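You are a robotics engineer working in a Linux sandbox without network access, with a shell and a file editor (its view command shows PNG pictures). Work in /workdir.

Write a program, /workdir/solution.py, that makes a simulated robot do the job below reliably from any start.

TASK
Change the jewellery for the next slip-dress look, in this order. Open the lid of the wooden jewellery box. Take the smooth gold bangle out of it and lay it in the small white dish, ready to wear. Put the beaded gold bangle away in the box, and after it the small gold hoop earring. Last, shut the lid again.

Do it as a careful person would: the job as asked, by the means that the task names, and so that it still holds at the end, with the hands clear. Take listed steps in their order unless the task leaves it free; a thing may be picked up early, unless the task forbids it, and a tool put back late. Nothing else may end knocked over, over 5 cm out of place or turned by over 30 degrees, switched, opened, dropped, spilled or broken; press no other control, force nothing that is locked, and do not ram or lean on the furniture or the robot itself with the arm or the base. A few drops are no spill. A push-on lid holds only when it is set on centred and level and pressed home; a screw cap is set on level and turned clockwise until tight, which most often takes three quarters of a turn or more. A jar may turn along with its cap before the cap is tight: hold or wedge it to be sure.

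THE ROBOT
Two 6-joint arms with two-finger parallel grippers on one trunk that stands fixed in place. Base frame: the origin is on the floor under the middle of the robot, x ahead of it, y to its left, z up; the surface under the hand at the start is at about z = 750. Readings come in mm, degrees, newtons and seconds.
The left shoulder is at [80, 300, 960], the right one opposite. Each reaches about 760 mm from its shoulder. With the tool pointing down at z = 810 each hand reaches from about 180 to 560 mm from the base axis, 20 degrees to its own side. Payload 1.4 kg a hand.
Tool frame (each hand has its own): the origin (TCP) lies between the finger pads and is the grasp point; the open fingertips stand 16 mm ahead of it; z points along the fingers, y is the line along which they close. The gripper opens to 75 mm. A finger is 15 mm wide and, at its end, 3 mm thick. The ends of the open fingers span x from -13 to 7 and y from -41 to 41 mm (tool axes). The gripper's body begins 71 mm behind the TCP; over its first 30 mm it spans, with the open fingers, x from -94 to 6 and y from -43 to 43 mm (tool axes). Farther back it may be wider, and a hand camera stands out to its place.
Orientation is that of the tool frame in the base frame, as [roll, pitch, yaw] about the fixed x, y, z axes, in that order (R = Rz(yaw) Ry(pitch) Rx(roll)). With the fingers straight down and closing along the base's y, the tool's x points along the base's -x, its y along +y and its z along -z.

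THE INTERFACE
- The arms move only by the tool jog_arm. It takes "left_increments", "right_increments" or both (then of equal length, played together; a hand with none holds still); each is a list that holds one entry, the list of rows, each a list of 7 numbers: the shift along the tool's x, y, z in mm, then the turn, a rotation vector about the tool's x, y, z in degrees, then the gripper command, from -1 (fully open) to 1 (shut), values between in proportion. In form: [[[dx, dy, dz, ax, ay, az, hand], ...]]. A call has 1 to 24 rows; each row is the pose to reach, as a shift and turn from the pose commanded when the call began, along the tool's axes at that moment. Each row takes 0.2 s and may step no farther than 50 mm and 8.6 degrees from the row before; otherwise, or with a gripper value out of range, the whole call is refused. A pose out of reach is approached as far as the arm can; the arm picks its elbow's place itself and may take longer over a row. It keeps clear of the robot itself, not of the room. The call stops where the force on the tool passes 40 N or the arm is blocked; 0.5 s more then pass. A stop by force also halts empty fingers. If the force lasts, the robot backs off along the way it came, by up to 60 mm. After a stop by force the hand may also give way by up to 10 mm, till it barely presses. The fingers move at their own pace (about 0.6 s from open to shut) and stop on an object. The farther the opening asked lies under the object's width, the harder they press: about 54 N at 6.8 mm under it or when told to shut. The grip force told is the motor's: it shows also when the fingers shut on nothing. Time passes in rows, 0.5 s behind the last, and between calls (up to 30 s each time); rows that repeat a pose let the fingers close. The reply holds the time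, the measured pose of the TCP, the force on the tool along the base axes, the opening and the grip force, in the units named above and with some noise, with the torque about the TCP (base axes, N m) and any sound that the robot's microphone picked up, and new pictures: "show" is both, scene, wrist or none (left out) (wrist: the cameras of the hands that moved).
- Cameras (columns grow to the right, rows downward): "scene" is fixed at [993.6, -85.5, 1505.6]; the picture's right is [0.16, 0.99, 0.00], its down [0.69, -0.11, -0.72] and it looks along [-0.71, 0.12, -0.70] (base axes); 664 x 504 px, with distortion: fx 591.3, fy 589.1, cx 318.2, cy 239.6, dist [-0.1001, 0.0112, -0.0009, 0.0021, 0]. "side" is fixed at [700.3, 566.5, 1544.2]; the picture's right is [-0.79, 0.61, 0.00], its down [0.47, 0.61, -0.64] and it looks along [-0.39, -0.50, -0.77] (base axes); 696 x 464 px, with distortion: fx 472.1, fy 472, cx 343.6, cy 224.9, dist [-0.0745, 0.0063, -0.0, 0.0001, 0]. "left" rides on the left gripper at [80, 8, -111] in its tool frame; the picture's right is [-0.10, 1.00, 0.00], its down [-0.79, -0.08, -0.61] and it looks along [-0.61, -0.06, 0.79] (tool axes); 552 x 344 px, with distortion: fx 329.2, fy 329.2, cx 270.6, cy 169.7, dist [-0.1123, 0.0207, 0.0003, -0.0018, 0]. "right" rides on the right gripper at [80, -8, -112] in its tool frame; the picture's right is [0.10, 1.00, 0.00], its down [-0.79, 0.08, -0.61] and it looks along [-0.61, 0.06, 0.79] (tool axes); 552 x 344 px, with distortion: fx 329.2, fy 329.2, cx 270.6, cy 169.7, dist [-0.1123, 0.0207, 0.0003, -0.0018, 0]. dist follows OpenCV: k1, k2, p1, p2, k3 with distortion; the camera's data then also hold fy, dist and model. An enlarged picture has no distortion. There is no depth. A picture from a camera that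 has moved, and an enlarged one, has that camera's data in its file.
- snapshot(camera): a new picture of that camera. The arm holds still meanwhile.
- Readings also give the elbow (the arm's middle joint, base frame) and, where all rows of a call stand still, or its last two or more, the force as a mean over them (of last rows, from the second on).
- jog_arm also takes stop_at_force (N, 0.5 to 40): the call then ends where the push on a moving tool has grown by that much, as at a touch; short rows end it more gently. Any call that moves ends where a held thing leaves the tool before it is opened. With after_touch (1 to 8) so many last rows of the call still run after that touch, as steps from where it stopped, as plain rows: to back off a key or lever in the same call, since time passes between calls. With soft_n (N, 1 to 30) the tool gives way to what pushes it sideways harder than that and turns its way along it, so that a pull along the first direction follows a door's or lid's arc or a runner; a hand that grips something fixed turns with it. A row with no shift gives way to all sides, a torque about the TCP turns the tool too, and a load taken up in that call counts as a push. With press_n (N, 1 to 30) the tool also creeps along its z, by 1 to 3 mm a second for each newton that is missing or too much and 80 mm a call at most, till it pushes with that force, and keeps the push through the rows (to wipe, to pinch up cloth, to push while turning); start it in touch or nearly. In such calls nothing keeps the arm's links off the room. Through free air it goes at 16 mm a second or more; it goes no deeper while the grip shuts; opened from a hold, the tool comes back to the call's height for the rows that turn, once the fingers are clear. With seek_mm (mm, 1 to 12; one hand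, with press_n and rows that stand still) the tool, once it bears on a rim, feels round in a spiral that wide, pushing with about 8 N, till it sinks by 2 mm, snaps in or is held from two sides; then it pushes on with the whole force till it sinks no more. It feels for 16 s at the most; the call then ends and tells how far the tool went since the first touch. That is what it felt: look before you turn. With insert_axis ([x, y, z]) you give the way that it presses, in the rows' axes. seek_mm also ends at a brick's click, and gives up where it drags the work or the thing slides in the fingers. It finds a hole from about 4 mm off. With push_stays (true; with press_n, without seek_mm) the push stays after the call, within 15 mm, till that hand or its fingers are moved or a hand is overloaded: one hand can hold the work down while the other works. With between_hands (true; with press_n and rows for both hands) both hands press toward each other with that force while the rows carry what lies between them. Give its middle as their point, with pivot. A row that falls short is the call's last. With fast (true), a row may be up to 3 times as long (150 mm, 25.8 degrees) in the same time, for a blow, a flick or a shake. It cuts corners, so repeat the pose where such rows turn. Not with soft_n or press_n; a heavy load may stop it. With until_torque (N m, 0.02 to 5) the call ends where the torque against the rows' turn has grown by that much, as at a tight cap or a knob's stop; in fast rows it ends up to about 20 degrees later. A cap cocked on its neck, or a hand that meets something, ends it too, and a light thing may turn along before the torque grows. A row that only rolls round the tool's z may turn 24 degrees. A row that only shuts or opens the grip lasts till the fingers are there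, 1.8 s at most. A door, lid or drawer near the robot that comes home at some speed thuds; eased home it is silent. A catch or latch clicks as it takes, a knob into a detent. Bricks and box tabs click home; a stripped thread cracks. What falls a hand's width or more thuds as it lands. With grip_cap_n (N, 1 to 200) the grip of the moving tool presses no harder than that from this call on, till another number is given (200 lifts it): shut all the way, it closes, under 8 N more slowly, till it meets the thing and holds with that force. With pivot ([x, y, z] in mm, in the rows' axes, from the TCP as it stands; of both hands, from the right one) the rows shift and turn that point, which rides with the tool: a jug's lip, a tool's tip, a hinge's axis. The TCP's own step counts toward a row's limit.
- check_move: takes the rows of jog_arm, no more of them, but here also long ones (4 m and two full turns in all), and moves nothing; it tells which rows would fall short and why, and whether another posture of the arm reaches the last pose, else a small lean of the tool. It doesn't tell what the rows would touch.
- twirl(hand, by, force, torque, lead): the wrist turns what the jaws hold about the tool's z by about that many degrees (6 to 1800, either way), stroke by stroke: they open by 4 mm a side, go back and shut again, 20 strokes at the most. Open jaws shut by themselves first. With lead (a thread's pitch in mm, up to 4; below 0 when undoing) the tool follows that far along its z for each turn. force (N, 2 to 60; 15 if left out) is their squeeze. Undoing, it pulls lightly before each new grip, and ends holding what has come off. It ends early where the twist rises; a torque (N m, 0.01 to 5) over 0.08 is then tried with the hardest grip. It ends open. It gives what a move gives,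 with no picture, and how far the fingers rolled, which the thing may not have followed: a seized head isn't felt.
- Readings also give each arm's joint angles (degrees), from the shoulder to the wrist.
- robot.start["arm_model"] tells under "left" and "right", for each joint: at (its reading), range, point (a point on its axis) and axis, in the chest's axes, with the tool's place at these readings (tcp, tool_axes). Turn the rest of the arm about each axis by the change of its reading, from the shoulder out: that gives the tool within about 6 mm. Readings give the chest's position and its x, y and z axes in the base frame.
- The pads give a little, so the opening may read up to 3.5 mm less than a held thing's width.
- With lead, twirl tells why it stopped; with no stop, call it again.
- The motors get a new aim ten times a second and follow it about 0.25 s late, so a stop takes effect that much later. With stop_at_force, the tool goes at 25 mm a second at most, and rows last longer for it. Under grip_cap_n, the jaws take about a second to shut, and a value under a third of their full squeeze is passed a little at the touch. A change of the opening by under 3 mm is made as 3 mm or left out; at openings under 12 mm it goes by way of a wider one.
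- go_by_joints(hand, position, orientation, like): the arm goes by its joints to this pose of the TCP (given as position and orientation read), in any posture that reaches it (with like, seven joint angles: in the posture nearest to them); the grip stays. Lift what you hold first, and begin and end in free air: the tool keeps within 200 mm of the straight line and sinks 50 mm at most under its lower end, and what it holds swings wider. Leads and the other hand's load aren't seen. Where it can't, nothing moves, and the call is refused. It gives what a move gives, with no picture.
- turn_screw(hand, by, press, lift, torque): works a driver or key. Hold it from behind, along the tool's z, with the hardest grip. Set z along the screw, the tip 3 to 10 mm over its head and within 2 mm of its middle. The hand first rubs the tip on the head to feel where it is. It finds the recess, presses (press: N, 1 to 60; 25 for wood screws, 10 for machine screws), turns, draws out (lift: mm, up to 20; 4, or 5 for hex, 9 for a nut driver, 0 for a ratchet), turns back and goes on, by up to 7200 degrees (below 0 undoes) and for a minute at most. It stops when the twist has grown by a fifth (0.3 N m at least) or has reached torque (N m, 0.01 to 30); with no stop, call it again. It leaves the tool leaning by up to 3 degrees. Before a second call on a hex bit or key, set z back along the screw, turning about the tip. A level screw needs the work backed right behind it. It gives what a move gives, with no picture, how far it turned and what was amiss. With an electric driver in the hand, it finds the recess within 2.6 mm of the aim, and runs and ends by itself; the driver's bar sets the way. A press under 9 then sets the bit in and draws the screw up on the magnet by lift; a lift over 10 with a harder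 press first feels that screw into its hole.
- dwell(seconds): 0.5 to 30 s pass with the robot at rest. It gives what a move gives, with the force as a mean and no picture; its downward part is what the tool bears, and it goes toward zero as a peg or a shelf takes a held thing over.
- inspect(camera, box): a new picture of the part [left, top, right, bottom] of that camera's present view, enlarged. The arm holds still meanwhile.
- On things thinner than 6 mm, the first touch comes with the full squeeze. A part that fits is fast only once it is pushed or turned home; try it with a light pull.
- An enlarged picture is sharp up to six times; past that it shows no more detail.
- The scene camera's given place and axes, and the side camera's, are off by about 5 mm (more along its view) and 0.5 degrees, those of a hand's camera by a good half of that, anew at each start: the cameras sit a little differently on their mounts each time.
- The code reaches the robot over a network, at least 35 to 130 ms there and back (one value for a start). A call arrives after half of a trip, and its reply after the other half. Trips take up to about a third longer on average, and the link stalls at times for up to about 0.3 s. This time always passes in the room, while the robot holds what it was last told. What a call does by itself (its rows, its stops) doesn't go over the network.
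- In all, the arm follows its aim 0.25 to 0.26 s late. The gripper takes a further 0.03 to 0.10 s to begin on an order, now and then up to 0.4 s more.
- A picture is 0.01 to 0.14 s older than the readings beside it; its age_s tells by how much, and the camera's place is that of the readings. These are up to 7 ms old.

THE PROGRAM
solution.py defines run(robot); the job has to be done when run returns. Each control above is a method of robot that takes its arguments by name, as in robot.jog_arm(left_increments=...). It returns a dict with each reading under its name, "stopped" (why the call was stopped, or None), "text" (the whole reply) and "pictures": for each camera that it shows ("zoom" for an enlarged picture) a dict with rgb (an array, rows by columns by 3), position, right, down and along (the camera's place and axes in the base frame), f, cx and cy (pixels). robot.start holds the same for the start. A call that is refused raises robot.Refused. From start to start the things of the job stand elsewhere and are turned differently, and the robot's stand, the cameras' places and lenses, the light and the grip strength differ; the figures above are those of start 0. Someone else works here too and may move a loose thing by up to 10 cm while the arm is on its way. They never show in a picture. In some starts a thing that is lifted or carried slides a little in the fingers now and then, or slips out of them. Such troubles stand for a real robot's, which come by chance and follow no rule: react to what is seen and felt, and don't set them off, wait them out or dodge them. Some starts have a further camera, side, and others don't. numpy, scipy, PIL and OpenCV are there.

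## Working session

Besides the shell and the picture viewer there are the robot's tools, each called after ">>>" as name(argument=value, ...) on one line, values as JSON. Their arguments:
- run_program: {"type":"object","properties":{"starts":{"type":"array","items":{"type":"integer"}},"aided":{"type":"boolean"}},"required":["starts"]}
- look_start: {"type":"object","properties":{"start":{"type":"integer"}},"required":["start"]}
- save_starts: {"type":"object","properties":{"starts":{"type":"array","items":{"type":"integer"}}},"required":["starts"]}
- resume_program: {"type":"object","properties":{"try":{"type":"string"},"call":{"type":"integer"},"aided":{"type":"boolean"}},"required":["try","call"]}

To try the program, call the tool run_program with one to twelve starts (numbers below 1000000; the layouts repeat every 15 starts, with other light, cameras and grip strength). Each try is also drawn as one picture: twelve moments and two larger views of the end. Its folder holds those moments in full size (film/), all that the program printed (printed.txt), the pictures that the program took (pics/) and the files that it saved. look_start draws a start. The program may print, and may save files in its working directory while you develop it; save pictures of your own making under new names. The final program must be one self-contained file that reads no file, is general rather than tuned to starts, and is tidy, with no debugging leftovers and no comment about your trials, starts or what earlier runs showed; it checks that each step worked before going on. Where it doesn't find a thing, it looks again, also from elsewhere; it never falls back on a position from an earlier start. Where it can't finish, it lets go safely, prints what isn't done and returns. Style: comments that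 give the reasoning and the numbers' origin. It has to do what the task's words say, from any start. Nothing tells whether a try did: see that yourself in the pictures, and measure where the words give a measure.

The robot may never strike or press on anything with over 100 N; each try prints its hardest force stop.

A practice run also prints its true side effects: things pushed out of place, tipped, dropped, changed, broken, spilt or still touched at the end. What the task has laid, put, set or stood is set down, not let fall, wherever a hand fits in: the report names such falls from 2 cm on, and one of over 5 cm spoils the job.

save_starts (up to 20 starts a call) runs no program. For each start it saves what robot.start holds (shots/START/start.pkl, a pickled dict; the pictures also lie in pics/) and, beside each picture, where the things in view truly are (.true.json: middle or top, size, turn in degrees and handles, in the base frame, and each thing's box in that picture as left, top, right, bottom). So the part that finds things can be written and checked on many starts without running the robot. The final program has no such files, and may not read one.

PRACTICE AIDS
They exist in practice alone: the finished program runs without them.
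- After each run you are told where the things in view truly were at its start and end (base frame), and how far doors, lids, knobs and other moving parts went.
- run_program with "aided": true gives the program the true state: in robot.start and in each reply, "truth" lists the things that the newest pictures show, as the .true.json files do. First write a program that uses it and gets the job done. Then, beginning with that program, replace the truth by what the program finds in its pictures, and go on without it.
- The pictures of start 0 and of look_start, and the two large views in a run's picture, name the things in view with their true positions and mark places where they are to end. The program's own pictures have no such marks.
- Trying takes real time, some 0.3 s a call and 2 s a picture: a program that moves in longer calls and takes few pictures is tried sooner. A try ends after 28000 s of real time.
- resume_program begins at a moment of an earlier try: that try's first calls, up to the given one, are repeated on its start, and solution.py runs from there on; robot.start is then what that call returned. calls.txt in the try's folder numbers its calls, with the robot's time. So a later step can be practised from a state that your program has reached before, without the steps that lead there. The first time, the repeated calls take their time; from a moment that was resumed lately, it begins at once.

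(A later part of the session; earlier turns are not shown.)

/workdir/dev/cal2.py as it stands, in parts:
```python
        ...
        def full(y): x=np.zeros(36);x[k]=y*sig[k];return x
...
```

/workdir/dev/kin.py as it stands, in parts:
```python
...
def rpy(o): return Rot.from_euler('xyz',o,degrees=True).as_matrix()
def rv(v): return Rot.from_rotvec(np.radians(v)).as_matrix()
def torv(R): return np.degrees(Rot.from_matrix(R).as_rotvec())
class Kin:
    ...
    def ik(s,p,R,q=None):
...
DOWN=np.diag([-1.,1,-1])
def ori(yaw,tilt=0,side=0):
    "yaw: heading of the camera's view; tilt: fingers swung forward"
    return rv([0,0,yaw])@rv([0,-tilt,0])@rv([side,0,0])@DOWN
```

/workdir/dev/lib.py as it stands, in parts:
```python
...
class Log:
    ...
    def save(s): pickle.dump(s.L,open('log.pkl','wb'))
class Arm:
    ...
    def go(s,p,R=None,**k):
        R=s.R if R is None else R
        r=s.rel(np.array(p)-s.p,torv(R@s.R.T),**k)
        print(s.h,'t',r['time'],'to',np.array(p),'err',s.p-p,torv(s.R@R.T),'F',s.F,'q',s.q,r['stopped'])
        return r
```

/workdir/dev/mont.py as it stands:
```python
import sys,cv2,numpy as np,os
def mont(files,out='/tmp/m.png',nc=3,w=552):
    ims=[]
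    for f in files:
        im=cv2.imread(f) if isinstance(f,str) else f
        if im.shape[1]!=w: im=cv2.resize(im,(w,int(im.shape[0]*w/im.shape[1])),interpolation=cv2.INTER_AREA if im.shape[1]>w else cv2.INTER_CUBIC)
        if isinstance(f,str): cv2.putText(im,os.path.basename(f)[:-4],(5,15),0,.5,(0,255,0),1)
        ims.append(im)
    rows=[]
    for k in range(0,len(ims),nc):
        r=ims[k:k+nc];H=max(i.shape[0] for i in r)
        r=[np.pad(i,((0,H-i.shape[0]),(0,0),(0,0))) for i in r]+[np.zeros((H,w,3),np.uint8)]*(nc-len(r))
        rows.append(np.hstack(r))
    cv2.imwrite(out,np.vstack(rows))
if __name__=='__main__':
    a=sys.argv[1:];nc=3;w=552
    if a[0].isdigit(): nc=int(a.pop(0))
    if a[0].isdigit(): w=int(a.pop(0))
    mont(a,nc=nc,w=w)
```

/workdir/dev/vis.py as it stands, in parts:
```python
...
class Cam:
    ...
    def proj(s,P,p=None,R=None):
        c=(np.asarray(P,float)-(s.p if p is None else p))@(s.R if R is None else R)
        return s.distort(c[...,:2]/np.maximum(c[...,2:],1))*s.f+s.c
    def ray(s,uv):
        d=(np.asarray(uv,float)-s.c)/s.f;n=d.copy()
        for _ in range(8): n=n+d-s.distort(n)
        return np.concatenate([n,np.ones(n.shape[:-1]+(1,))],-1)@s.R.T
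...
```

View /tmp/m.png

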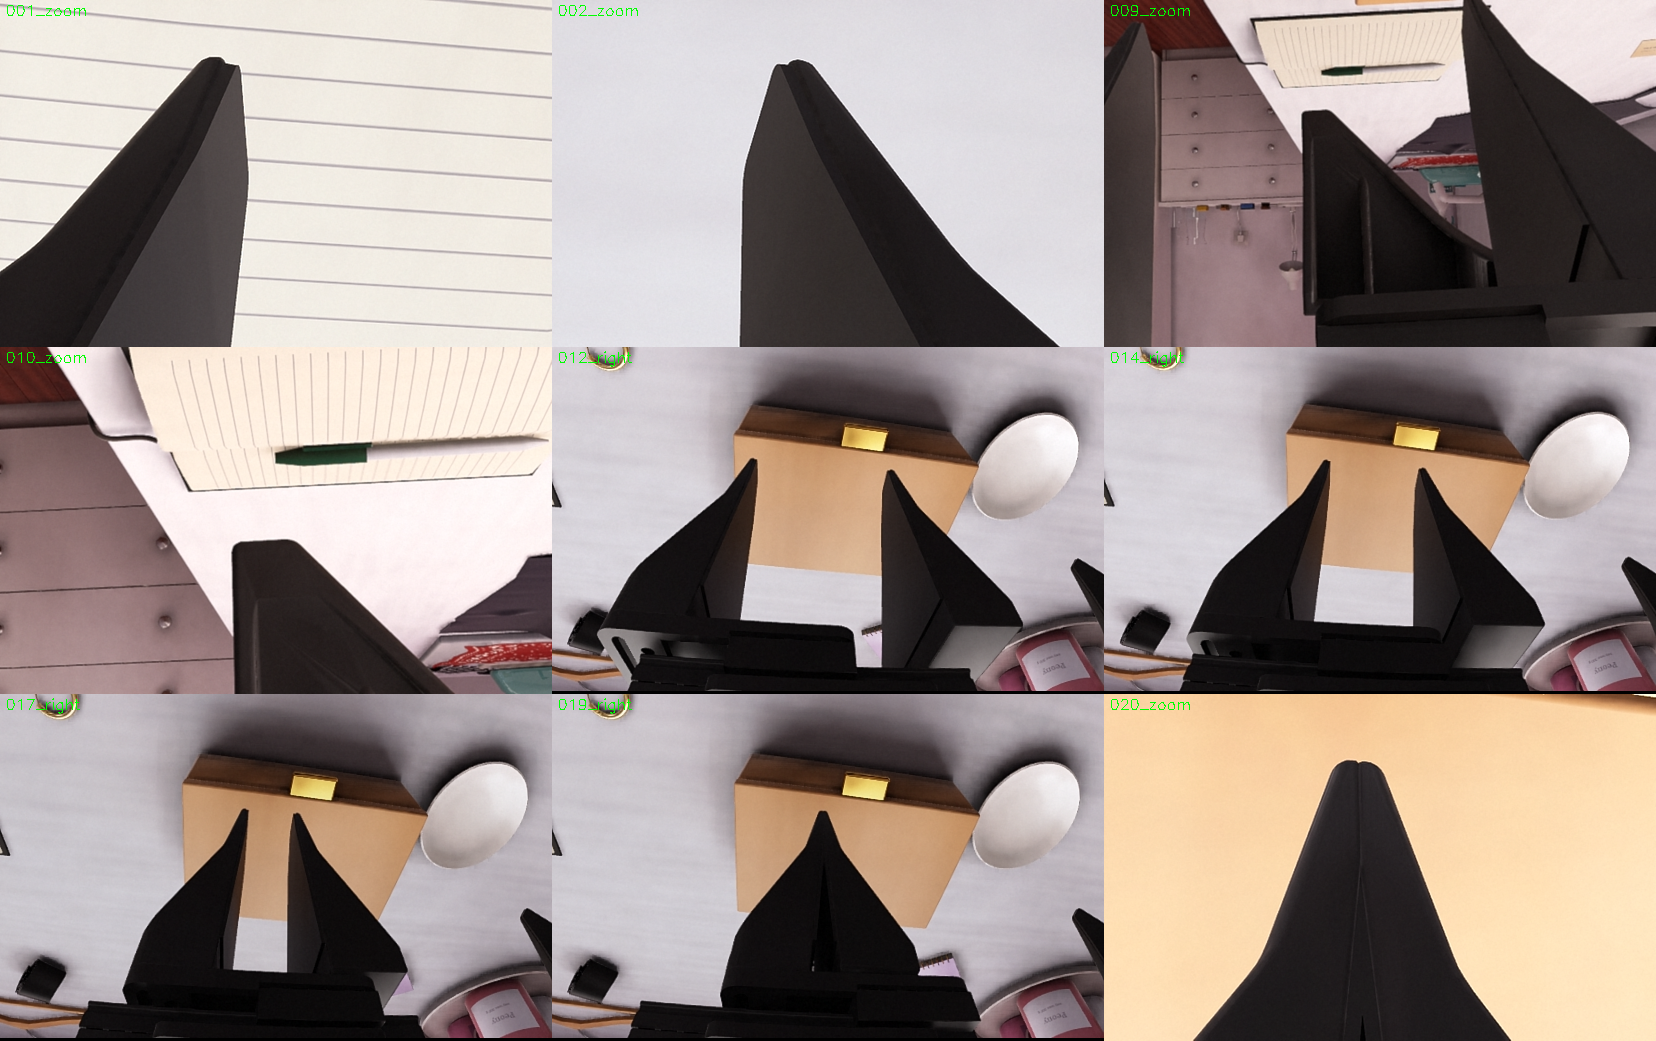

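```bash
cd /workdir; cat > dev/fric.py <<'E'
import sys,pickle; sys.path.insert(0,'/workdir/dev')
from kin import *
np.set_printoptions(precision=2,suppress=True,linewidth=190)
for st in(0,2,3):
    L=pickle.load(open(f'/workdir/runs/003_start{st}/log.pkl','rb'));s0=L[0][2]
    for h in('right','left'):
        K=Kin(s0,h);p=np.array([400,300 if h=='left' else -300,890.]);R=DOWN;q=K.at;D=[]
        for n,k,o in L:
            if n=='jog_arm' and h+'_increments' in k:
                rows=np.array(k[h+'_increments'][0]);w=rows[-1];w2=rows[-4] if len(rows)>3 else w*0
                qb=K.ik(p+R@w2[:3],R@rv(w2[3:6]),q)[0]
                p=p+R@w[:3];R=R@rv(w[3:6]);qc=K.ik(p,R,q)[0]
                qm=K.ik(np.array(o[h+'_position']),rpy(o[h+'_orientation']),qc)[0]
                D.append(np.r_[qc-qb,qc-qm,np.array(o[h+'_position'])-p,torv(rpy(o[h+'_orientation'])@R.T)]);q=qm
        D=np.array(D);print(st,h,'mean',D[:,12:].mean(0),'sd',D[:,12:].std(0))
        o=[]
        for j in range(6):
            k=abs(D[:,j])>.5;A=np.c_[np.sign(D[k,j]),np.ones(k.sum())];c=np.linalg.lstsq(A,D[k,6+j],rcond=None)[0];o.append([*c,np.std(A@c-D[k,6+j])])
        print('   lag',np.array(o)[:,0],'const',np.array(o)[:,1],'res',np.array(o)[:,2])
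E
python3 dev/fric.py
```

```text
0 right mean [-3.47 -1.27 -5.71  0.2   0.31 -0.04] sd [1.19 1.28 3.23 0.35 0.43 0.24]
   lag [0.13 0.7  0.63 0.41 0.29 0.22] const [ 0.01  0.83 -2.43  1.5   0.31 -0.12] res [0.14 0.32 0.57 0.39 0.12 0.17]
0 left mean [-1.58  1.44 -4.09 -0.36 -0.29  0.07] sd [1.51 1.16 3.97 0.52 0.48 0.32]
   lag [-0.28 -2.45 -2.33 -0.07 -0.21 -0.27] const [ 0.18 -2.68  2.33 -0.07  0.28  0.1 ] res [0.7  0.   6.57 1.68 1.69 0.78]
2 right mean [-2.96 -2.15 -6.62 -0.28 -0.18 -0.  ] sd [1.18 1.16 2.09 0.32 0.44 0.39]
   lag [-0.01  0.69  0.65  0.38  0.3   0.36] const [-0.06  0.7  -2.44  1.82 -0.39 -0.05] res [0.13 0.29 0.39 0.31 0.13 0.22]
2 left mean [-6.78 -1.41 -3.04 -0.32  0.1  -0.7 ] sd [1.25 1.03 3.82 0.42 0.54 0.39]
   lag [0.03 0.98 0.88 0.48 0.32 0.35] const [-0.7   0.91 -2.17  1.45  0.19 -0.1 ] res [0.15 0.47 0.68 0.34 0.11 0.21]
3 right mean [-5.03  0.51 -7.78 -0.38 -0.07  0.67] sd [1.33 0.97 3.16 0.38 0.44 0.28]
   lag [0.05 0.81 0.87 0.37 0.29 0.27] const [-0.64  0.73 -2.78  2.05 -0.32  0.04] res [0.12 0.47 0.75 0.52 0.14 0.17]
3 left mean [-3.07  0.75 -2.95 -0.34 -0.29 -0.16] sd [1.   0.84 3.4  0.49 0.45 0.3 ]
   lag [0.12 0.81 0.54 0.26 0.37 0.23] const [-0.2   0.94 -2.38  1.66  0.07 -0.05] res [0.16 0.38 0.71 0.39 0.16 0.18]
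```

```bash
cd /workdir; cat > solution.py <<'E'
import sys; sys.path.insert(0,'/workdir/dev')
from lib import *
from vis import Cam
def run(robot):
    robot=Log(robot)
    try:
        R=Arm(robot,'right')
        def z(P,w):
            u,v=c.proj(P);robot.inspect(camera='right',box=[int(max(0,u-w)),int(max(0,v-w*.62)),int(u+w),int(v+w*.62)])
        R.go([400,-200,880],ori(45,10))
        for i in range(2): R.go([405,-130,840],ori(90,25))
        c=Cam(robot.snapshot(camera='right')['pictures']['right'])
        z([415,-10,800],50);z([420,-95,780],90)
        for i in range(2): R.go([385,-10,835],ori(0,10))
        c=Cam(robot.snapshot(camera='right')['pictures']['right'])
        z([411,-10,804],60);z([420,-90,785],80)
    finally: robot.save()
E
```

```text
(no output)
```

>>> run_program(starts=[3], aided=true)

```text
start 3: the program ran to its end; ended at 9 s after 11 calls; force stops 0; side effects: none; picture: runs/005_start3/film.png
truly, at the start (base frame, mm): jewellery box lid middle [479.0, -10.0, 804.0], turned to -0.0 degrees (shut 0.0, open 105.0); trinket dish top [439.0, 145.0, 754.0], turned 4.0 degrees; beaded bangle middle [410.0, 299.0, 755.0], turned 33.0 degrees; hoop earring middle [387.0, -201.0, 752.0], turned -95.0 degrees; notebook cover middle [440.0, -373.0, 757.0], turned to 0.0 degrees (shut 178.0, open 0.0); trinket dish middle [439.0, 145.0, 759.0], turned 4.0 degrees; green pen middle [463.0, -464.0, 763.0], turned -1.0 degrees; ribbon marker middle [305.0, -446.0, 733.0]; open notebook middle [440.0, -525.0, 755.0], turned 0.0 degrees; jewellery box middle [480.0, -10.0, 775.0], turned 0.0 degrees; scented candle middle [718.0, 347.0, 806.0], turned -40.0 degrees; soft leather tie belt middle [757.0, -312.0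, 768.0], its own corners [[744.0, -328.0, 779.0], [769.0, -297.0, 776.0], [762.0, -293.0, 754.0], [737.0, -323.0, 754.0]], 8% lying open; spiral notepad middle [713.0, 134.0, 754.0], turned -55.0 degrees; scented candle middle [762.0, 442.0, 806.0], turned 0.0 degrees; round tray middle [775.0, 388.0, 757.0], turned 0.0 degrees; scented candle middle [815.0, 368.0, 800.0], turned -75.0 degrees
truly, at the end (base frame, mm): jewellery box lid middle [479.0, -10.0, 804.0], turned to -0.0 degrees (shut 0.0, open 105.0); trinket dish top [439.0, 145.0, 754.0], turned 4.0 degrees; beaded bangle middle [410.0, 299.0, 755.0], turned 33.0 degrees; hoop earring middle [387.0, -201.0, 752.0], turned -95.0 degrees; jewellery box middle [480.0, -10.0, 775.0], turned 0.0 degrees; trinket dish middle [439.0, 145.0, 759.0], turned 4.0 degrees; scented candle middle [718.0, 347.0, 806.0], turned -40.0 degrees; spiral notepad middle [713.0, 134.0, 754.0], turned -55.0 degrees; notebook cover middle [440.0, -373.0, 757.0], turned to 0.0 degrees (shut 178.0, open 0.0); scented candle middle [762.0, 442.0, 806.0], turned 0.0 degrees; round tray middle [775.0, 388.0, 757.0], turned 0.0 degrees; scented candle middle [815.0, 368.0, 800.0], turned -75.0 degrees
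truly, parts that move: jewellery box lid turns from 0 (shut) to 105 (open) degrees: -0 at the start, -0 to -0 on the way, -0 at the end; notebook cover turns from 178 (shut) to 0 (open) degrees: 0 at the start, 0 to 0 on the way, 0 at the end
right t 2.0 to [ 400 -200  880] err [ 0.6 -2.1 -2. ] [-0.5  0.6 -0.6] F [6.5 2.2 0.6] q [ 17.2  22.3 100.4  49.1  85.7 -26.9] None
right t 4.0 to [ 405 -130  840] err [0.7 0.3 7.2] [ 0.4 -1.2 -0.2] F [-3.5 -1.7  0.6] q [ 22.   24.3 105.7  38.8  67.  -65.8] None
right t 4.8 to [ 405 -130  840] err [-2.2 -0.2 -1.5] [-0.   0.3  0.4] F [-3.9 -1.6  0.7] q [ 22.1  25.9 105.5  39.1  66.8 -66.3] None
right t 8.5 to [385 -10 835] err [0.1 1.7 0.6] [0.5 0.1 0.4] F [-8.1 -6.3 -0.5] q [40.5 41.9 79.5 50.7 96.  39.7] None
right t 9.3 to [385 -10 835] err [1.  1.  0.8] [ 0.1 -0.3  0.1] F [-1.9 -2.3  0. ] q [40.6 41.9 79.3 50.9 96.6 40. ] None
```

```bash
cd /workdir/runs; d=$(ls -d 0* | tail -1); python3 ../dev/mont.py $(ls $d/pics/*.png | grep -v 000_ | grep -v left)
```

```text
(no output)
```

View /tmp/m.png

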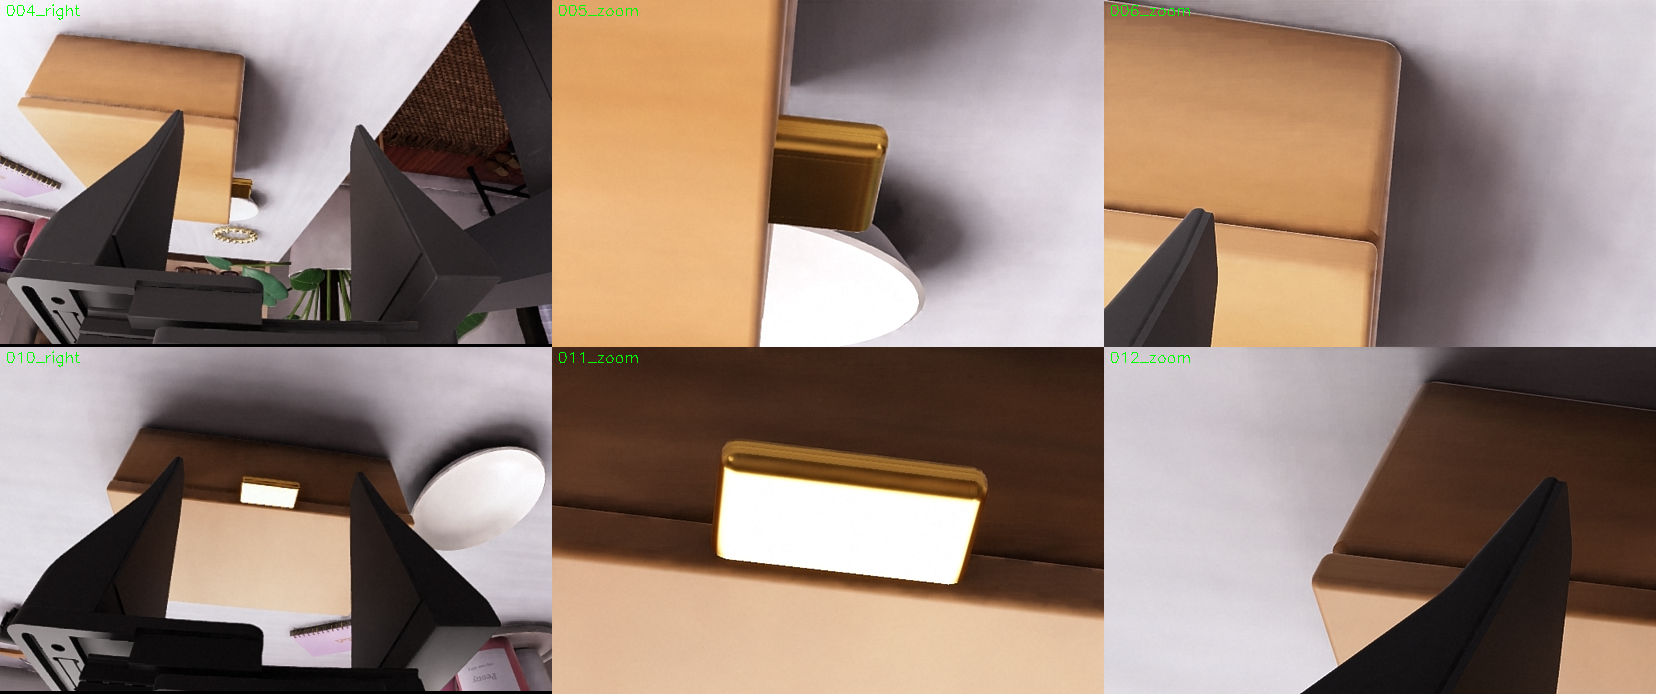

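```bash
cd /workdir; cat > /tmp/a.py <<'E'
import sys,pickle; sys.path.insert(0,'/workdir/dev')
from vis import *
np.set_printoptions(precision=0,suppress=True,linewidth=190)
L=pickle.load(open('/workdir/runs/004_start3/log.pkl','rb'))
for i,(n,k,o) in enumerate(L):
    if n=='snapshot' and k['camera']=='right':
        r=L[i-1][2];cam=Cam(o['pictures']['right']);R=rpy(r['right_orientation']);op=r['right_opening']
        cam.R=R.T@cam.R;cam.p=np.array([80,-7.85,-111.85])+[-7.2,1.3,2.9]
        g=cam.rgb.max(-1)<60
        if op<1:
            for v in range(120,300,14):
                u=np.nonzero(g[v,150:400])[0]+150;d=cam.ray([[u[0],v],[u[-1],v]]);P=cam.p+d*((6-cam.p[0])/d[:,:1]);print('near',P[0,1:],P[1,1:],end=' | ')
        if op>50:
            for v in range(130,280,14):
                u=np.nonzero(g[v,:265])[0][-1];d=cam.ray([[u+.5,v]]);P=cam.p+d*((-op/2-cam.p[1])/d[:,1:2]);print('far',P[0,::2],end=' ')
            print()
E
python3 /tmp/a.py
```

```text
far [-4. 15.] far [-9. 12.] far [-12.   6.] far [-17.   2.] far [-20.  -3.] far [-23.  -9.] far [-26. -14.] far [-29. -19.] far [-33. -23.] far [-36. -28.] far [-38. -33.] 
near [-2. 11.] [ 2. 12.] | near [-4. -0.] [4. 1.] | near [ -5. -10.] [ 5. -8.] | near [ -8. -19.] [  8. -17.] | near [-12. -27.] [ 11. -24.] | near [-14. -34.] [ 14. -31.] | near [-17. -40.] [ 17. -37.] | near [-20. -46.] [ 19. -43.] | near [-21. -52.] [ 21. -48.] | near [-22. -56.] [ 23. -53.] | near [-22. -61.] [ 34. -57.] | near [-22. -65.] [ 24. -61.] | near [-22. -68.] [ 32. -65.] | 
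```

```bash
cd /workdir; cat > dev/p1_base.py <<'E'
import cv2
import numpy as np
from scipy.linalg import block_diag
from scipy.ndimage import gaussian_filter1d, map_coordinates
from scipy.optimize import minimize
from scipy.spatial.transform import Rotation

TABLE = 750.0
UP = np.array([0.0, 0.0, 1.0])


class Trouble(Exception):
    """A step that could not be done."""


# ---------------------------------------------------------------------------------------------
# Poses: 4 x 4 matrices, mm and degrees
# ---------------------------------------------------------------------------------------------

def turn(rotvec):
    return cv2.Rodrigues(np.radians(np.asarray(rotvec, float)))[0]


def rotvec_of(R):
    return np.degrees(Rotation.from_matrix(R).as_rotvec())


def pose(p=(0, 0, 0), R=np.eye(3)):
    T = np.eye(4)
    T[:3, :3], T[:3, 3] = R, p
    return T


def about(point, rotvec, shift=(0, 0, 0)):
    """A turn about a point, then a shift."""
    R = turn(rotvec)
    return pose(np.asarray(point) - R @ point + shift, R)


def inv(T):
    return pose(-T[:3, :3].T @ T[:3, 3], T[:3, :3].T)


def apply(T, points):
    return np.asarray(points, float) @ T[:3, :3].T + T[:3, 3]


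def gap(A, B):
    """Shift and turn (base axes) that lead from pose A to pose B."""
    return np.r_[B[:3, 3] - A[:3, 3], rotvec_of(B[:3, :3] @ A[:3, :3].T)]


def between(A, B, s):
    d = gap(A, B) * s
    return pose(A[:3, 3] + d[:3], turn(d[3:]) @ A[:3, :3])


def raised(T, by):
    return pose(UP * by) @ T


def nearest_rotation(M):
    u, _, v = np.linalg.svd(np.asarray(M, float))
    return u @ v


def heading(degrees):
    return np.array([np.cos(np.radians(degrees)), np.sin(np.radians(degrees)), 0.0])


def attitude(yaw, lean, bank=0.0):
    """Fingers down, camera facing along yaw, then the fingers swung forward by lean.
    The lean is about the closing line, so both tips stay at one height."""
    return turn([0, 0, yaw]) @ turn([0, -lean, 0]) @ turn([bank, 0, 0]) @ np.diag([-1.0, 1, -1])


def tool_at(point, R, tool_point):
    """The tool pose that brings a point of the tool to a point in the room."""
    return pose(np.asarray(point, float) - R @ np.asarray(tool_point, float), R)


# ---------------------------------------------------------------------------------------------
# Pictures
# ---------------------------------------------------------------------------------------------

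class View:
    """A picture with its camera."""

    def __init__(self, picture):
        self.rgb = picture["rgb"]
        self.height, self.width = self.rgb.shape[:2]
        axes = np.transpose([picture["right"], picture["down"], picture["along"]])
        self.T = pose(picture["position"], nearest_rotation(axes))
        self.f = np.array([picture["f"], picture.get("fy", picture["f"])], float)
        self.centre = np.array([picture["cx"], picture["cy"]], float)
        self.dist = np.array(picture.get("dist", np.zeros(5)), float)
        self.hidden = np.zeros((self.height, self.width), np.uint8)

    def distort(self, n):
        x, y = n[..., 0], n[..., 1]
        r2 = np.minimum(x * x + y * y, 1.6)  # the polynomial folds back far outside the picture
        k1, k2, p1, p2 = self.dist[:4]
        g = 1 + k1 * r2 + k2 * r2 * r2
        return np.stack([x * g + 2 * p1 * x * y + p2 * (r2 + 2 * x * x),
                         y * g + p1 * (r2 + 2 * y * y) + 2 * p2 * x * y], -1)

    def project(self, points, T=None):
        c = apply(inv(self.T if T is None else T), points)
        return self.distort(c[..., :2] / np.maximum(c[..., 2:], 1.0)) * self.f + self.centre

    def rays(self, pixels, T=None):
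        seen = (np.asarray(pixels, float) - self.centre) / self.f
        n = seen.copy()
        for _ in range(8):
            n += seen - self.distort(n)
        R = (self.T if T is None else T)[:3, :3]
        return np.concatenate([n, np.ones(n.shape[:-1] + (1,))], -1) @ R.T

    def inside(self, pixels, margin=0):
        limit = np.array([self.width, self.height]) - 1 - margin
        return ((pixels >= margin) & (pixels <= limit)).all(-1)

    def outline(self, points, grow=0):
        """Mask of the convex hull of points in the room."""
        mask = np.zeros((self.height, self.width), np.uint8)
        hull = cv2.convexHull(np.clip(self.project(points), -3000, 3000).round().astype(np.int32))
        cv2.fillConvexPoly(mask, hull, 1)
        if grow:
            cv2.polylines(mask, [hull], True, 1, 2 * grow + 1)
        return mask


def sample(image, pixels):
    return map_coordinates(image, [pixels[..., 1], pixels[..., 0]], order=1, mode="nearest")
E
cat > dev/p2_box.py <<'E'


# ---------------------------------------------------------------------------------------------
# The box. Its frame: origin under its middle, x from the tab to the hinge, z up.
# ---------------------------------------------------------------------------------------------

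HINGE = np.array([60.0, 0.0, 50.0])
LID_OPEN = 105.0
# Lower corner, upper corner, radius of the edges, whether it swings with the lid.
BOX_PARTS = [((-60, -85, 0), (60, 85, 50), 2.5, False),
             ((-60, -85, 50), (60, 85, 58), 1.5, True),
             ((-78, -15, 51), (-58, 15, 57), 1.5, True)]


def box_frame(x, y, yaw):
    return pose([x, y, TABLE], turn([0, 0, yaw]))


def lid_swing(angle):
    return about(HINGE, [0, angle, 0])


def corners(low, high):
    return np.array([[x, y, z] for x in (low[0], high[0]) for y in (low[1], high[1])
                     for z in (low[2], high[2])], float)


def box_blocks(angle):
    """The parts shrunk by their edge radius: a rounded block is such a core, grown again."""
    return [(np.add(low, r), np.subtract(high, r), r, lid_swing(angle if swings else 0))
            for low, high, r, swings in BOX_PARTS]


def first_hit(blocks, origin, rays, grown=False):
    """How far along each ray the first block lies (inf: none)."""
    nearest = np.full(rays.shape[:-1], np.inf)
    for low, high, r, T in blocks:
        o, d = apply(inv(T), origin), rays @ T[:3, :3] + 1e-9
        a, b = (low - r * grown - o) / d, (high + r * grown - o) / d
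        enter, leave = np.minimum(a, b).max(-1), np.maximum(a, b).min(-1)
        nearest = np.where((enter < leave) & (enter > 0), np.minimum(enter, nearest), nearest)
    return nearest


def box_contour(view, T, angle):
    """Points on the box's outline (box frame) for a camera at T, and their outward normals."""
    blocks, points, normals = box_blocks(angle), [], []
    for low, high, r, part in blocks:
        c = corners(low, high)
        for i, j in [(i, i | bit) for bit in (1, 2, 4) for i in range(8) if not i & bit]:
            n = max(1, int(np.linalg.norm(c[j] - c[i]) / 4))
            line = apply(part, c[i] + np.outer((np.arange(n) + 0.5) / n, c[j] - c[i]))
            out = np.cross(line - T[:3, 3], part[:3, :3] @ (c[j] - c[i]))
            out /= np.linalg.norm(out, axis=1, keepdims=True)
            out *= np.sign(out[0] @ (line[0] - apply(part, (low + high) / 2)))
            reach = ((apply(part, c) - line[0]) @ out[0]).max()
            if reach < 0.01:  # the whole block lies on one side of this edge
                points.append(line + r * out)
                normals.append(out)
    points, normals = np.vstack(points), np.vstack(normals)
    free = np.isinf(first_hit(blocks, T[:3, 3], points + 1.6 * normals - T[:3, 3], grown=True))
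    return points[free], normals[free]


def warmth(rgb):
    """Red minus blue, relative to the brightness: wood and gold stand out from the grey table."""
    a = rgb.astype(np.float32)
    return (a[..., 0] - a[..., 2]) / (a.max(-1) + 25)


def box_edges(view, T, angle, reach):
    """Search up to reach pixels across the expected outline for the step from wood to table.
    Gives the model points, the pixels found, the picture normals, and how many were looked for."""
    points, out = box_contour(view, T, angle)
    pixels = view.project(points, T)
    normal = view.project(points + out, T) - pixels
    normal /= np.linalg.norm(normal, axis=1, keepdims=True) + 1e-9
    keep = view.inside(pixels, 4) & (sample(view.hidden, pixels) == 0)
    points, pixels, normal = points[keep], pixels[keep], normal[keep]
    steps = np.arange(-reach - 2, reach + 2.1, 0.5)
    lines = pixels[:, None] + steps[:, None] * normal[:, None]
    a = view.rgb.astype(np.float32)
    drop = -2 * gaussian_filter1d(sample(a[..., 0] - a[..., 2], lines), 2, axis=1, order=1)
    drop[(sample(view.hidden, lines) > 0) | ~view.inside(lines)] = 0
    drop[:, :3] = drop[:, -3:] = 0
    rows, best = np.arange(len(points)), np.clip(drop.argmax(1), 1, len(steps) - 2)
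    before, peak, after = drop[rows, best - 1], drop[rows, best], drop[rows, best + 1]
    offset = steps[best] + 0.25 * (before - after) / (before - 2 * peak + after - 1e-9)
    good = (peak > 3) & (before > 0) & (after > 0)  # 3 grey levels a pixel: above the grain
    return points[good], (pixels + offset[:, None] * normal)[good], normal[good], len(points)


def wood_map(view):
    """+1 on light wood, -1 elsewhere, 0 behind the fingers. The floor is warm too, but redder."""
    a = cv2.GaussianBlur(view.rgb, (0, 0), 1).astype(np.float32)
    wood = (warmth(a) > 0.17) & (a[..., 1] > 0.55 * a[..., 0])
    return np.where(view.hidden > 0, 0, 2.0 * wood - 1).astype(np.float32)


def box_match(view, wood, place):
    """Share of wood inside the shut box's outline, less that in a band around it (best: 2)."""
    pixels = view.project(apply(box_frame(*place), corners((-60, -85, 0), (60, 85, 58))))
    if not view.inside(pixels.mean(0)):
        return -2.0
    middle, sums = pixels.mean(0), []
    for scale in (1.0, 1.25):
        hull = cv2.convexHull(((pixels - middle) * scale + middle).astype(np.float32))[:, 0]
        low = np.maximum(hull.min(0), 0).astype(int)
        part = wood[low[1]:int(hull[:, 1].max()) + 2, low[0]:int(hull[:, 0].max()) + 2]
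        mask = np.zeros(part.shape, np.uint8)
        cv2.fillConvexPoly(mask, ((hull - low) * 16).astype(np.int32), 1, shift=4)
        sums.append(np.array([part[mask > 0].sum(), cv2.contourArea(hull)]))
    inner, band = sums[0], sums[1] - sums[0]
    return inner[0] / inner[1] - band[0] / band[1]


def spot_box(view, near=None):
    """Rough place (x, y, yaw) of the shut box and the match, anywhere in reach or near a guess."""
    wood = wood_map(view)
    if near is None:
        grid = [(x, y, yaw) for x in range(320, 660, 30) for y in range(-300, 301, 30)
                for yaw in (-45, 0, 45)]
    else:
        grid = [np.add(near, (x, y, 0)) for x in range(-45, 46, 15) for y in range(-45, 46, 15)]
    start = np.array(max(grid, key=lambda place: box_match(view, wood, place)), float)
    fit = minimize(lambda place: -box_match(view, wood, place), start, method="Nelder-Mead",
                   options={"initial_simplex": start + np.vstack([np.zeros(3), 12 * np.eye(3)]),
                            "xatol": 0.5, "fatol": 0.002})
    x, y, yaw = fit.x
    return np.array([x, y, (yaw + 90) % 180 - 90]), -fit.fun
E
cat > dev/p3_hand.py <<'E'


# ---------------------------------------------------------------------------------------------
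# One arm with its gripper and camera
# ---------------------------------------------------------------------------------------------

FULL_OPENING = 75.0
# A finger in the tool's axes, as the hand cameras show it: z, far edge x, thickness. The near
# edge runs straight at x = 6.
FINGER = [(16, -4, 3), (-8, -23, 6), (-48, -55, 22), (-71, -94, 24)]
TIP_MARK = (5.0, 1.5, 14.0)  # middle of a tip's last 40 square pixels: x, y past the pad, z
# Friction leaves each joint this many degrees behind its command, in the way it last moved.
JOINT_LAG = np.array([0.1, 0.75, 0.7, 0.38, 0.3, 0.3])
# What calibration estimates, with the spread expected of each: the box's x, y and yaw (these
# also take up the first joint's error), zero errors of the other five joints, height and two
# tilts of the arm's foot, and the turn of the camera on its mount.
SPREAD = np.array([15, 15, 5, 2, 2, 2, 2, 4, 3, 0.5, 0.5, 0.3, 0.3, 0.3])
PLAY = np.array([0.8, 0.8, 0.8, 0.2, 0.2, 0.2])  # left over in each single view: mm, degrees


def tip_pixel(bright, guess):
    """Middle of the last 40 dark square pixels of a finger; a middle doesn't shift with blur."""
    u, v = np.round(guess).astype(int)
    window = bright[v - 30:v + 34, u - 36:u + 36]
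    dark = window < (np.percentile(window, 4) + np.percentile(window, 75)) / 2
    labels = cv2.connectedComponents(dark.astype(np.uint8))[1]
    rows, columns = np.nonzero(labels == np.bincount(labels[-1], labels[-1] > 0).argmax())
    u, v = u - 36 + int(columns[rows <= rows.min() + 2].mean()), v - 30 + rows.min()
    window = bright[v - 4:v + 10, u - 12:u + 13].astype(float)
    high, low = np.median(window[:3]), np.percentile(window, 4)
    cover = np.clip((high - window) / max(high - low, 1), 0, 1)
    cover[cover < 0.12] = 0
    per_row = cover.sum(1)
    cover *= np.clip((40 - np.cumsum(per_row) + per_row) / (per_row + 1e-6), 0, 1)[:, None]
    rows, columns = np.indices(cover.shape)
    total = cover.sum() + 1e-9
    return np.array([(cover * columns).sum() / total + u - 12, (cover * rows).sum() / total + v - 4])


class Hand:
    """Poses are true ones (readings corrected by the calibration) unless named as read."""

    def __init__(self, robot, side):
        self.robot, self.side = robot, side
        model = robot.start["arm_model"][side]
        real = [i for i, axis in enumerate(model["axis"]) if np.linalg.norm(axis) > 0.5]
        chest = pose(robot.start["chest position"],
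                     nearest_rotation(np.transpose(robot.start["chest axes"])))
        self.q0, self.limits = np.array(model["at"])[real], np.array(model["range"])[real]
        self.points = apply(chest, np.array(model["point"])[real])
        self.axes = np.array(model["axis"])[real] @ chest[:3, :3].T
        self.axes /= np.linalg.norm(self.axes, axis=1, keepdims=True)
        self.tool0 = chest @ pose(model["tcp"], nearest_rotation(np.transpose(model["tool_axes"])))
        self.state, self.covariance = np.zeros(len(SPREAD)), np.diag(SPREAD ** 2.0)
        self.q, self.way, self.grip = self.q0, np.zeros(6), -1.0
        self.note(robot.start)
        self.home = raised(self.read, 30)
        self.mount = inv(self.read) @ View(robot.start["pictures"][side]).T
        self.mount_shift = np.zeros(3)

    # --- kinematics

    def forward(self, q, jacobian=False):
        T, columns = np.eye(4), []
        for point, axis, angle in zip(self.points, self.axes, q - self.q0):
            columns.append((apply(T, point), T[:3, :3] @ axis))
            T = T @ about(point, axis * angle)
        T = T @ self.tool0
        if not jacobian:
            return T
        points, axes = np.array(columns).transpose(1, 0, 2)
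        return T, np.vstack([np.radians(np.cross(axes, T[:3, 3] - points)).T, axes.T])

    def solve(self, T, q):
        """Joint angles for a pose as read, and the error left (mm; a degree counts as 3 mm)."""
        weight = np.array([1, 1, 1, 3, 3, 3.0])
        for _ in range(30):
            now, J = self.forward(q, True)
            error, J = gap(now, T) * weight, J * weight[:, None]
            if np.abs(error).max() < 0.02:
                break
            step = np.linalg.solve(J.T @ J + 0.02 * np.eye(6), J.T @ error)
            q = np.clip(q + step * min(1, 20 / np.abs(step).max()), *self.limits.T)
        return q, np.linalg.norm(error)

    def true_pose(self, q, state=None):
        s = self.state if state is None else state
        foot = about(self.points[0], [s[9], s[10], 0], UP * s[8])
        return foot @ self.forward(q + np.r_[0, s[3:8]])

    def joints_for(self, T, q=None):
        """Joint readings at which the tool truly stands at T, and the error left."""
        s = self.state
        foot, zero = about(self.points[0], [s[9], s[10], 0], UP * s[8]), np.r_[0, s[3:8]]
        q, error = self.solve(inv(foot) @ T, (self.q if q is None else q) + zero)
        return q - zero, error

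    def reaches(self, *poses):
        """In reach with room to spare: a nearly straight elbow follows its commands badly."""
        for T in poses:
            q, error = self.joints_for(T, self.q0)
            spare = np.minimum(q - self.limits[:, 0], self.limits[:, 1] - q)
            if error > 0.5 or (spare < [4, 4, 20, 4, 4, 4]).any():
                return False
        return True

    @property
    def pose(self):
        return self.true_pose(self.q)

    @property
    def box(self):
        return box_frame(*self.state[:3])

    # --- motion

    def note(self, reply):
        angles = reply[self.side + "_orientation"]
        self.read = pose(reply[self.side + "_position"],
                         Rotation.from_euler("xyz", angles, degrees=True).as_matrix())
        self.q = self.solve(self.read, self.q)[0]
        self.opening = reply[self.side + "_opening"]
        self.reply = reply

    def jog(self, rows, **options):
        rows = [[float(v) for v in row] + [float(self.grip)] for row in rows]
        self.note(self.robot.jog_arm(**{self.side + "_increments": [rows]}, **options))
        return not self.reply["stopped"]

    def follow(self, poses, step=35.0):
        """Go through the poses, at most step mm a row; False if the arm was stopped on the way.
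        Each joint is commanded ahead by its friction lag, so that it comes to rest on target."""
        path, last = [], self.pose
        for T in poses:
            d = gap(last, T)
            n = int(max(np.linalg.norm(d[:3]) / step, np.linalg.norm(d[3:]) / 6.0)) + 1
            path += [between(last, T, (i + 1) / n) for i in range(n)]
            last = T
        while path:
            q, rows = self.q, [np.zeros(6)]
            commanded = inv(self.forward(q + JOINT_LAG * self.way))
            while path and len(rows) < 24:
                ahead = self.joints_for(path[0], q)[0]
                way = np.clip(self.way + (ahead - q) / 0.15, -1, 1)
                row = gap(np.eye(4), commanded @ self.forward(ahead + JOINT_LAG * way))
                d = row - rows[-1]
                part = max(np.linalg.norm(d[:3]) / 48, np.linalg.norm(d[3:]) / 8.2)  # row limits
                if part > 1:
                    rows.append(rows[-1] + d / part)
                else:
                    rows.append(row)
                    q, self.way = ahead, way
                    path.pop(0)
            if not self.jog(rows[1:] + rows[-1:]):
                self.way = np.zeros(6)
                return False
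        return True

    def move(self, *poses, step=35.0):
        if not self.follow(poses, step):
            raise Trouble("the %s arm was stopped: %s" % (self.side, self.reply["stopped"]))

    def settle(self, T, step=20.0, within=1.0):
        """Move to T and correct until the readings agree; gives the distance left."""
        for _ in range(4):
            self.move(T, step=step)
            d = gap(self.pose, T)
            if np.linalg.norm(d[:3]) < within and np.linalg.norm(d[3:]) < within:
                break
        return np.linalg.norm(d[:3])

    def set_fingers(self, opening, force=None, rows=3):
        self.grip = 1 - 2 * opening / FULL_OPENING
        self.jog(np.zeros((rows, 6)), **({} if force is None else {"grip_cap_n": force}))
        return self.opening

    # --- the hand's camera

    def camera_pose(self, q, state):
        """The mount's turn is taken about the fingertips, whose place in the picture is known."""
        return (self.true_pose(q, state) @ about([TIP_MARK[0], 0, TIP_MARK[2]], state[11:14],
                                                 self.mount_shift) @ self.mount)

    def place_view(self, view):
        view.T, view.tool = self.camera_pose(view.q, self.state), self.true_pose(view.q)
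        view.hidden[:] = view.outline(apply(view.tool, corners((-94, -75, -75), (7, 75, -55))))
        for sign in (-1, 1):
            for pair in zip(FINGER, FINGER[1:]):
                points = [(x, sign * (view.opening / 2 + y), z) for z, far, thick in pair
                          for x in (6, far) for y in (0, thick)]
                view.hidden |= view.outline(apply(view.tool, points), grow=3)
        return view

    def look(self):
        view = View(self.robot.snapshot(camera=self.side)["pictures"][self.side])
        view.q, view.opening = self.solve(view.T @ inv(self.mount), self.q)[0], self.opening
        return self.place_view(view)

    def find_mount(self, views):
        """Where the camera truly sits, from where it sees the two fingertips. The fingers stay
        put while the background changes, so the brightest of all pictures shows them cleanly."""
        bright = np.max([view.rgb.max(-1) for view in views], 0)
        view, half = views[0], views[0].opening / 2 + TIP_MARK[1]
        tips = np.array([[TIP_MARK[0], sign * half, TIP_MARK[2]] for sign in (-1, 1)])
        rays = view.rays([tip_pixel(bright, p) for p in view.project(tips, self.mount)], self.mount)
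        across = [np.eye(3) - np.outer(d, d) / (d @ d) for d in rays]
        place = np.linalg.solve(sum(across), across[0] @ tips[0] + across[1] @ tips[1])
        shift = place - self.mount[:3, 3]
        if np.linalg.norm(across[0] @ (place - tips[0])) > 1.5 or np.linalg.norm(shift) > 16:
            return False
        self.mount_shift = shift
        return True

    def fit_box(self, view, angle, reaches=(6, 4, 3, 3), start=None, learn=True):
        """Fit the calibration to the box's outline in one view, as a step of a Kalman filter.
        Gives the share of the outline that agrees; only a good fit is learnt from."""
        n = len(self.state)

        def camera(x):  # in the box's frame; the last six numbers are this view's own play
            T = self.camera_pose(view.q, x[:n])
            return inv(box_frame(*x[:3])) @ about(T[:3, 3], x[n + 3:], x[n:n + 3]) @ T

        prior = np.r_[self.state, np.zeros(6)]
        stiffness = np.linalg.inv(block_diag(self.covariance, np.diag(PLAY ** 2)))
        x = prior.copy()
        if start is not None:
            x[:3] = start
        for reach in reaches:
            points, pixels, normals, wanted = box_edges(view, camera(x), angle, reach)
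            if len(points) < 25:
                return 0.0

            def misfit(x):
                return ((view.project(points, camera(x)) - pixels) * normals).sum(1)

            J = np.transpose([misfit(x + 0.01 * e) for e in np.eye(n + 6)] - misfit(x)) / 0.01
            for _ in range(3):
                r = misfit(x)
                # Neighbouring points err alike, so each counts as if it were 1.5 pixels unsure.
                weight = 1 / (1 + (r / (reach / 4)) ** 2) / 1.5 ** 2
                H = stiffness + J.T @ (J * weight[:, None])
                x = x - np.linalg.solve(H, J.T @ (weight * r) + stiffness @ (x - prior))
        agreed = (np.abs(misfit(x)) < 1.0).sum() / wanted
        view.fit = (agreed, wanted, x[n:], points, pixels)
        if learn and agreed > 0.55:
            self.state, self.covariance = x[:n], np.linalg.inv(H)[:n, :n]
            self.place_view(view)
            view.T = self.box @ camera(x)
        return agreed

    def aim(self, target, R, distance, above=12.0):
        """A pose that shows the target so many degrees above the picture's middle, which is
        clear of the fingers."""
        ray = self.mount[:3, :3] @ turn([above, 0, 0]) @ UP
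        return tool_at(target, R, self.mount[:3, 3] + distance * ray)

    def bearing(self, point):
        """Direction from the arm's foot to a point, in degrees."""
        d = np.asarray(point)[:2] - self.points[0, :2]
        return np.degrees(np.arctan2(d[1], d[0]))
E
cat > dev/p5_job.py <<'E'


def calibrate(hand, place):
    target = np.array([place[0], place[1], TABLE + 30])
    views = []
    inward = np.sign(-hand.points[0, 1])
    for yaw, lean, bank, distance in [(0, 0, 0, 330), (35, -10, 0, 300), (30, 15, 12, 300),
                                      (-30, 10, -12, 290), (-45, -5, 8, 320), (-10, 20, 0, 270)]:
        for more in range(0, 30, 4):
            R = attitude(hand.bearing(target) + inward * yaw, lean + more, inward * bank)
            T = hand.aim(target, R, distance)
            T[2, 3] = max(T[2, 3], TABLE + 105)
            if hand.reaches(T):
                hand.move(T)
                views.append(hand.look())
                break
    ok = hand.find_mount(views)
    hand.state[:3] = place
    out = []
    for view in views:
        hand.place_view(view)
        start, match = spot_box(view, hand.state[:3])
        out.append((match, hand.fit_box(view, 0, (10, 6, 4, 3, 3), start)))
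    return views, ok, out
E
cat > dev/build.sh <<'E'
cd /workdir/dev; cat p[0-9]_*.py > prog.py
E
sh dev/build.sh
cat > dev/dbg.py <<'E'
import numpy as np,pickle,cv2
np.set_printoptions(precision=1,suppress=True,linewidth=170)
class Log:
    def __init__(s,robot): s.r=robot; s.start=robot.start; s.Refused=robot.Refused; s.L=[('start',{},robot.start)]; s.last=robot.start
    def __getattr__(s,n):
        f=getattr(s.r,n)
        def g(**k):
            o=f(**k); s.L.append((n,k,o)); s.last=o; return o
        return g
    def save(s): pickle.dump(s.L,open('log.pkl','wb'))
    def truth(s,name):
        for n,k,o in s.L[::-1]:
            for t in o.get('truth',[]):
                if t['name']==name and 'top' not in t: return t
_f=[None]
def log(*a):
    if _f[0] is None:_f[0]=open('log.txt','w')
    print(*a,file=_f[0],flush=True)
def draw(view,name):
    im=cv2.resize(view.rgb[...,::-1],None,fx=2,fy=2,interpolation=cv2.INTER_CUBIC)
    c,_=cv2.findContours(cv2.resize(view.hidden,None,fx=2,fy=2),cv2.RETR_LIST,cv2.CHAIN_APPROX_NONE);cv2.drawContours(im,c,-1,(0,0,255),1)
    if hasattr(view,'fit'):
        for v in view.fit[4]: cv2.circle(im,tuple((v*2+1).astype(int)),1,(0,160,0),-1)
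    cv2.imwrite(name+'.png',im)
E
cat > solution.py <<'E'
import sys; sys.path.insert(0,'/workdir/dev')
from prog import *
from dbg import *
def run(robot):
    robot=Log(robot)
    try:
        place,m=spot_box(View(robot.start['pictures']['scene']));log('scene',place,m)
        R=Hand(robot,'right');L=Hand(robot,'left')
        for h in (L,R):
            views,ok,out=calibrate(h,place);log(h.side,ok,h.mount_shift,np.array(out).T*100,'\n',h.state,np.sqrt(np.diag(h.covariance)))
            for i,v in enumerate(views): draw(v,f'cal_{h.side}{i}');log('  ',v.fit[:3] if hasattr(v,'fit') else None,v.q)
            if h is L: h.move(h.home)
        pickle.dump({h.side:{k:v for k,v in h.__dict__.items() if k not in('robot','reply')} for h in (L,R)},open('hands.pkl','wb'))
        h=R;A=attitude(h.state[2],38)
        def grip(a): return tool_at(apply(h.box@lid_swing(a),[-72,0,54]),A,[1,0,11])
        log([h.reaches(grip(a)) for a in (0,50,105)])
        h.set_fingers(55)
        pre=pose([-15,0,25])@grip(0)
        h.move(raised(pre,20),pre);log('err',gap(h.pose,pre));log(h.settle(pre))
        v=h.look();log(h.fit_box(v,0),v.fit[:3],h.state);draw(v,'pre')
        h.move(grip(0),step=10);log('err',gap(h.pose,grip(0)));log(h.settle(grip(0)))
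        v=h.look();draw(v,'at')
        log(h.set_fingers(0,10,8),h.reply['right_finger_force'],gap(h.pose,grip(0)))
        robot.snapshot(camera='right')
        for a0 in range(0,105,21):
            h.follow([grip(a0+d) for d in (5,10,15,21)],step=14)
            robot.snapshot(camera='right')
            log(a0+21,robot.truth('jewellery box lid')['now'],gap(h.pose,grip(a0+21)),h.opening,h.reply['right_contact_force'],h.reply['stopped'],[l for l in h.reply['text'].split('\n') if 'sound' in l or 'hear' in l])
        h.set_fingers(55,200)
        h.move(pose([-60,0,20])@h.pose)
        for yaw,lean,d in((0,0,300),(30,10,260)):
            h.move(h.aim(apply(h.box,[0,0,20]),attitude(yaw,lean),d,5))
            v=h.look();log(h.fit_box(v,105),v.fit[:3],h.state);draw(v,f'open{yaw}')
        log(robot.truth('jewellery box lid'));log([t for t in robot.last['truth'] if 'bangle' in t['name']])
        robot.inspect(camera='right',box=[130,40,410,215])
    finally: robot.save()
E
```

```text
(no output)
```

>>> run_program(starts=[3], aided=true)

```text
start 3: the program ran to its end; ended at 64 s after 57 calls; force stops 0; side effects: none; picture: runs/006_start3/film.png
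truly, at the start (base frame, mm): jewellery box lid middle [479.0, -10.0, 804.0], turned to -0.0 degrees (shut 0.0, open 105.0); trinket dish top [439.0, 145.0, 754.0], turned 4.0 degrees; beaded bangle middle [410.0, 299.0, 755.0], turned 33.0 degrees; hoop earring middle [387.0, -201.0, 752.0], turned -95.0 degrees; notebook cover middle [440.0, -373.0, 757.0], turned to 0.0 degrees (shut 178.0, open 0.0); trinket dish middle [439.0, 145.0, 759.0], turned 4.0 degrees; green pen middle [463.0, -464.0, 763.0], turned -1.0 degrees; ribbon marker middle [305.0, -446.0, 733.0]; open notebook middle [440.0, -525.0, 755.0], turned 0.0 degrees; jewellery box middle [480.0, -10.0, 775.0], turned 0.0 degrees; scented candle middle [718.0, 347.0, 806.0], turned -40.0 degrees; soft leather tie belt middle [757.0, -312.0, 768.0], its own corners [[744.0, -328.0, 779.0], [769.0, -297.0, 776.0], [762.0, -293.0, 754.0], [737.0, -323.0, 754.0]], 8% lying open; spiral notepad middle [713.0, 134.0, 754.0], turned -55.0 degrees; scented candle middle [762.0, 442.0, 806.0], turned 0.0 degrees; round tray middle [775.0, 388.0, 757.0], turned 0.0 degrees; scented candle middle [815.0, 368.0, 800.0], turned -75.0 degrees
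truly, at the end (base frame, mm): jewellery box lid middle [554.0, -7.0, 860.0], turned to 100.0 degrees (shut 0.0, open 105.0); plain bangle middle [480.0, -7.0, 759.0], turned 0.0 degrees; trinket dish top [439.0, 145.0, 754.0], turned 4.0 degrees; beaded bangle middle [410.0, 299.0, 755.0], turned 33.0 degrees; jewellery box top [480.0, -7.0, 756.0], turned 0.0 degrees; hoop earring middle [387.0, -201.0, 752.0], turned -95.0 degrees; jewellery box middle [480.0, -7.0, 775.0], turned 0.0 degrees; trinket dish middle [439.0, 145.0, 759.0], turned 4.0 degrees; notebook cover middle [440.0, -373.0, 757.0], turned to 0.0 degrees (shut 178.0, open 0.0); scented candle middle [718.0, 347.0, 806.0], turned -40.0 degrees; spiral notepad middle [713.0, 134.0, 754.0], turned -55.0 degrees; scented candle middle [762.0, 442.0, 806.0], turned 0.0 degrees; round tray middle [775.0, 388.0, 757.0], turned 0.0 degrees; green pen middle [463.0, -464.0, 763.0], turned -1.0 degrees; ribbon marker middle [305.0, -446.0, 733.0]; scented candle middle [815.0, 368.0, 800.0], turned -75.0 degrees
truly, parts that move: jewellery box lid turns from 0 (shut) to 105 (open) degrees: -0 at the start, -0 to 104.3 on the way, 100 at the end; notebook cover turns from 178 (shut) to 0 (open) degrees: 0 at the start, 0 to 0 on the way, 0 at the end
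```

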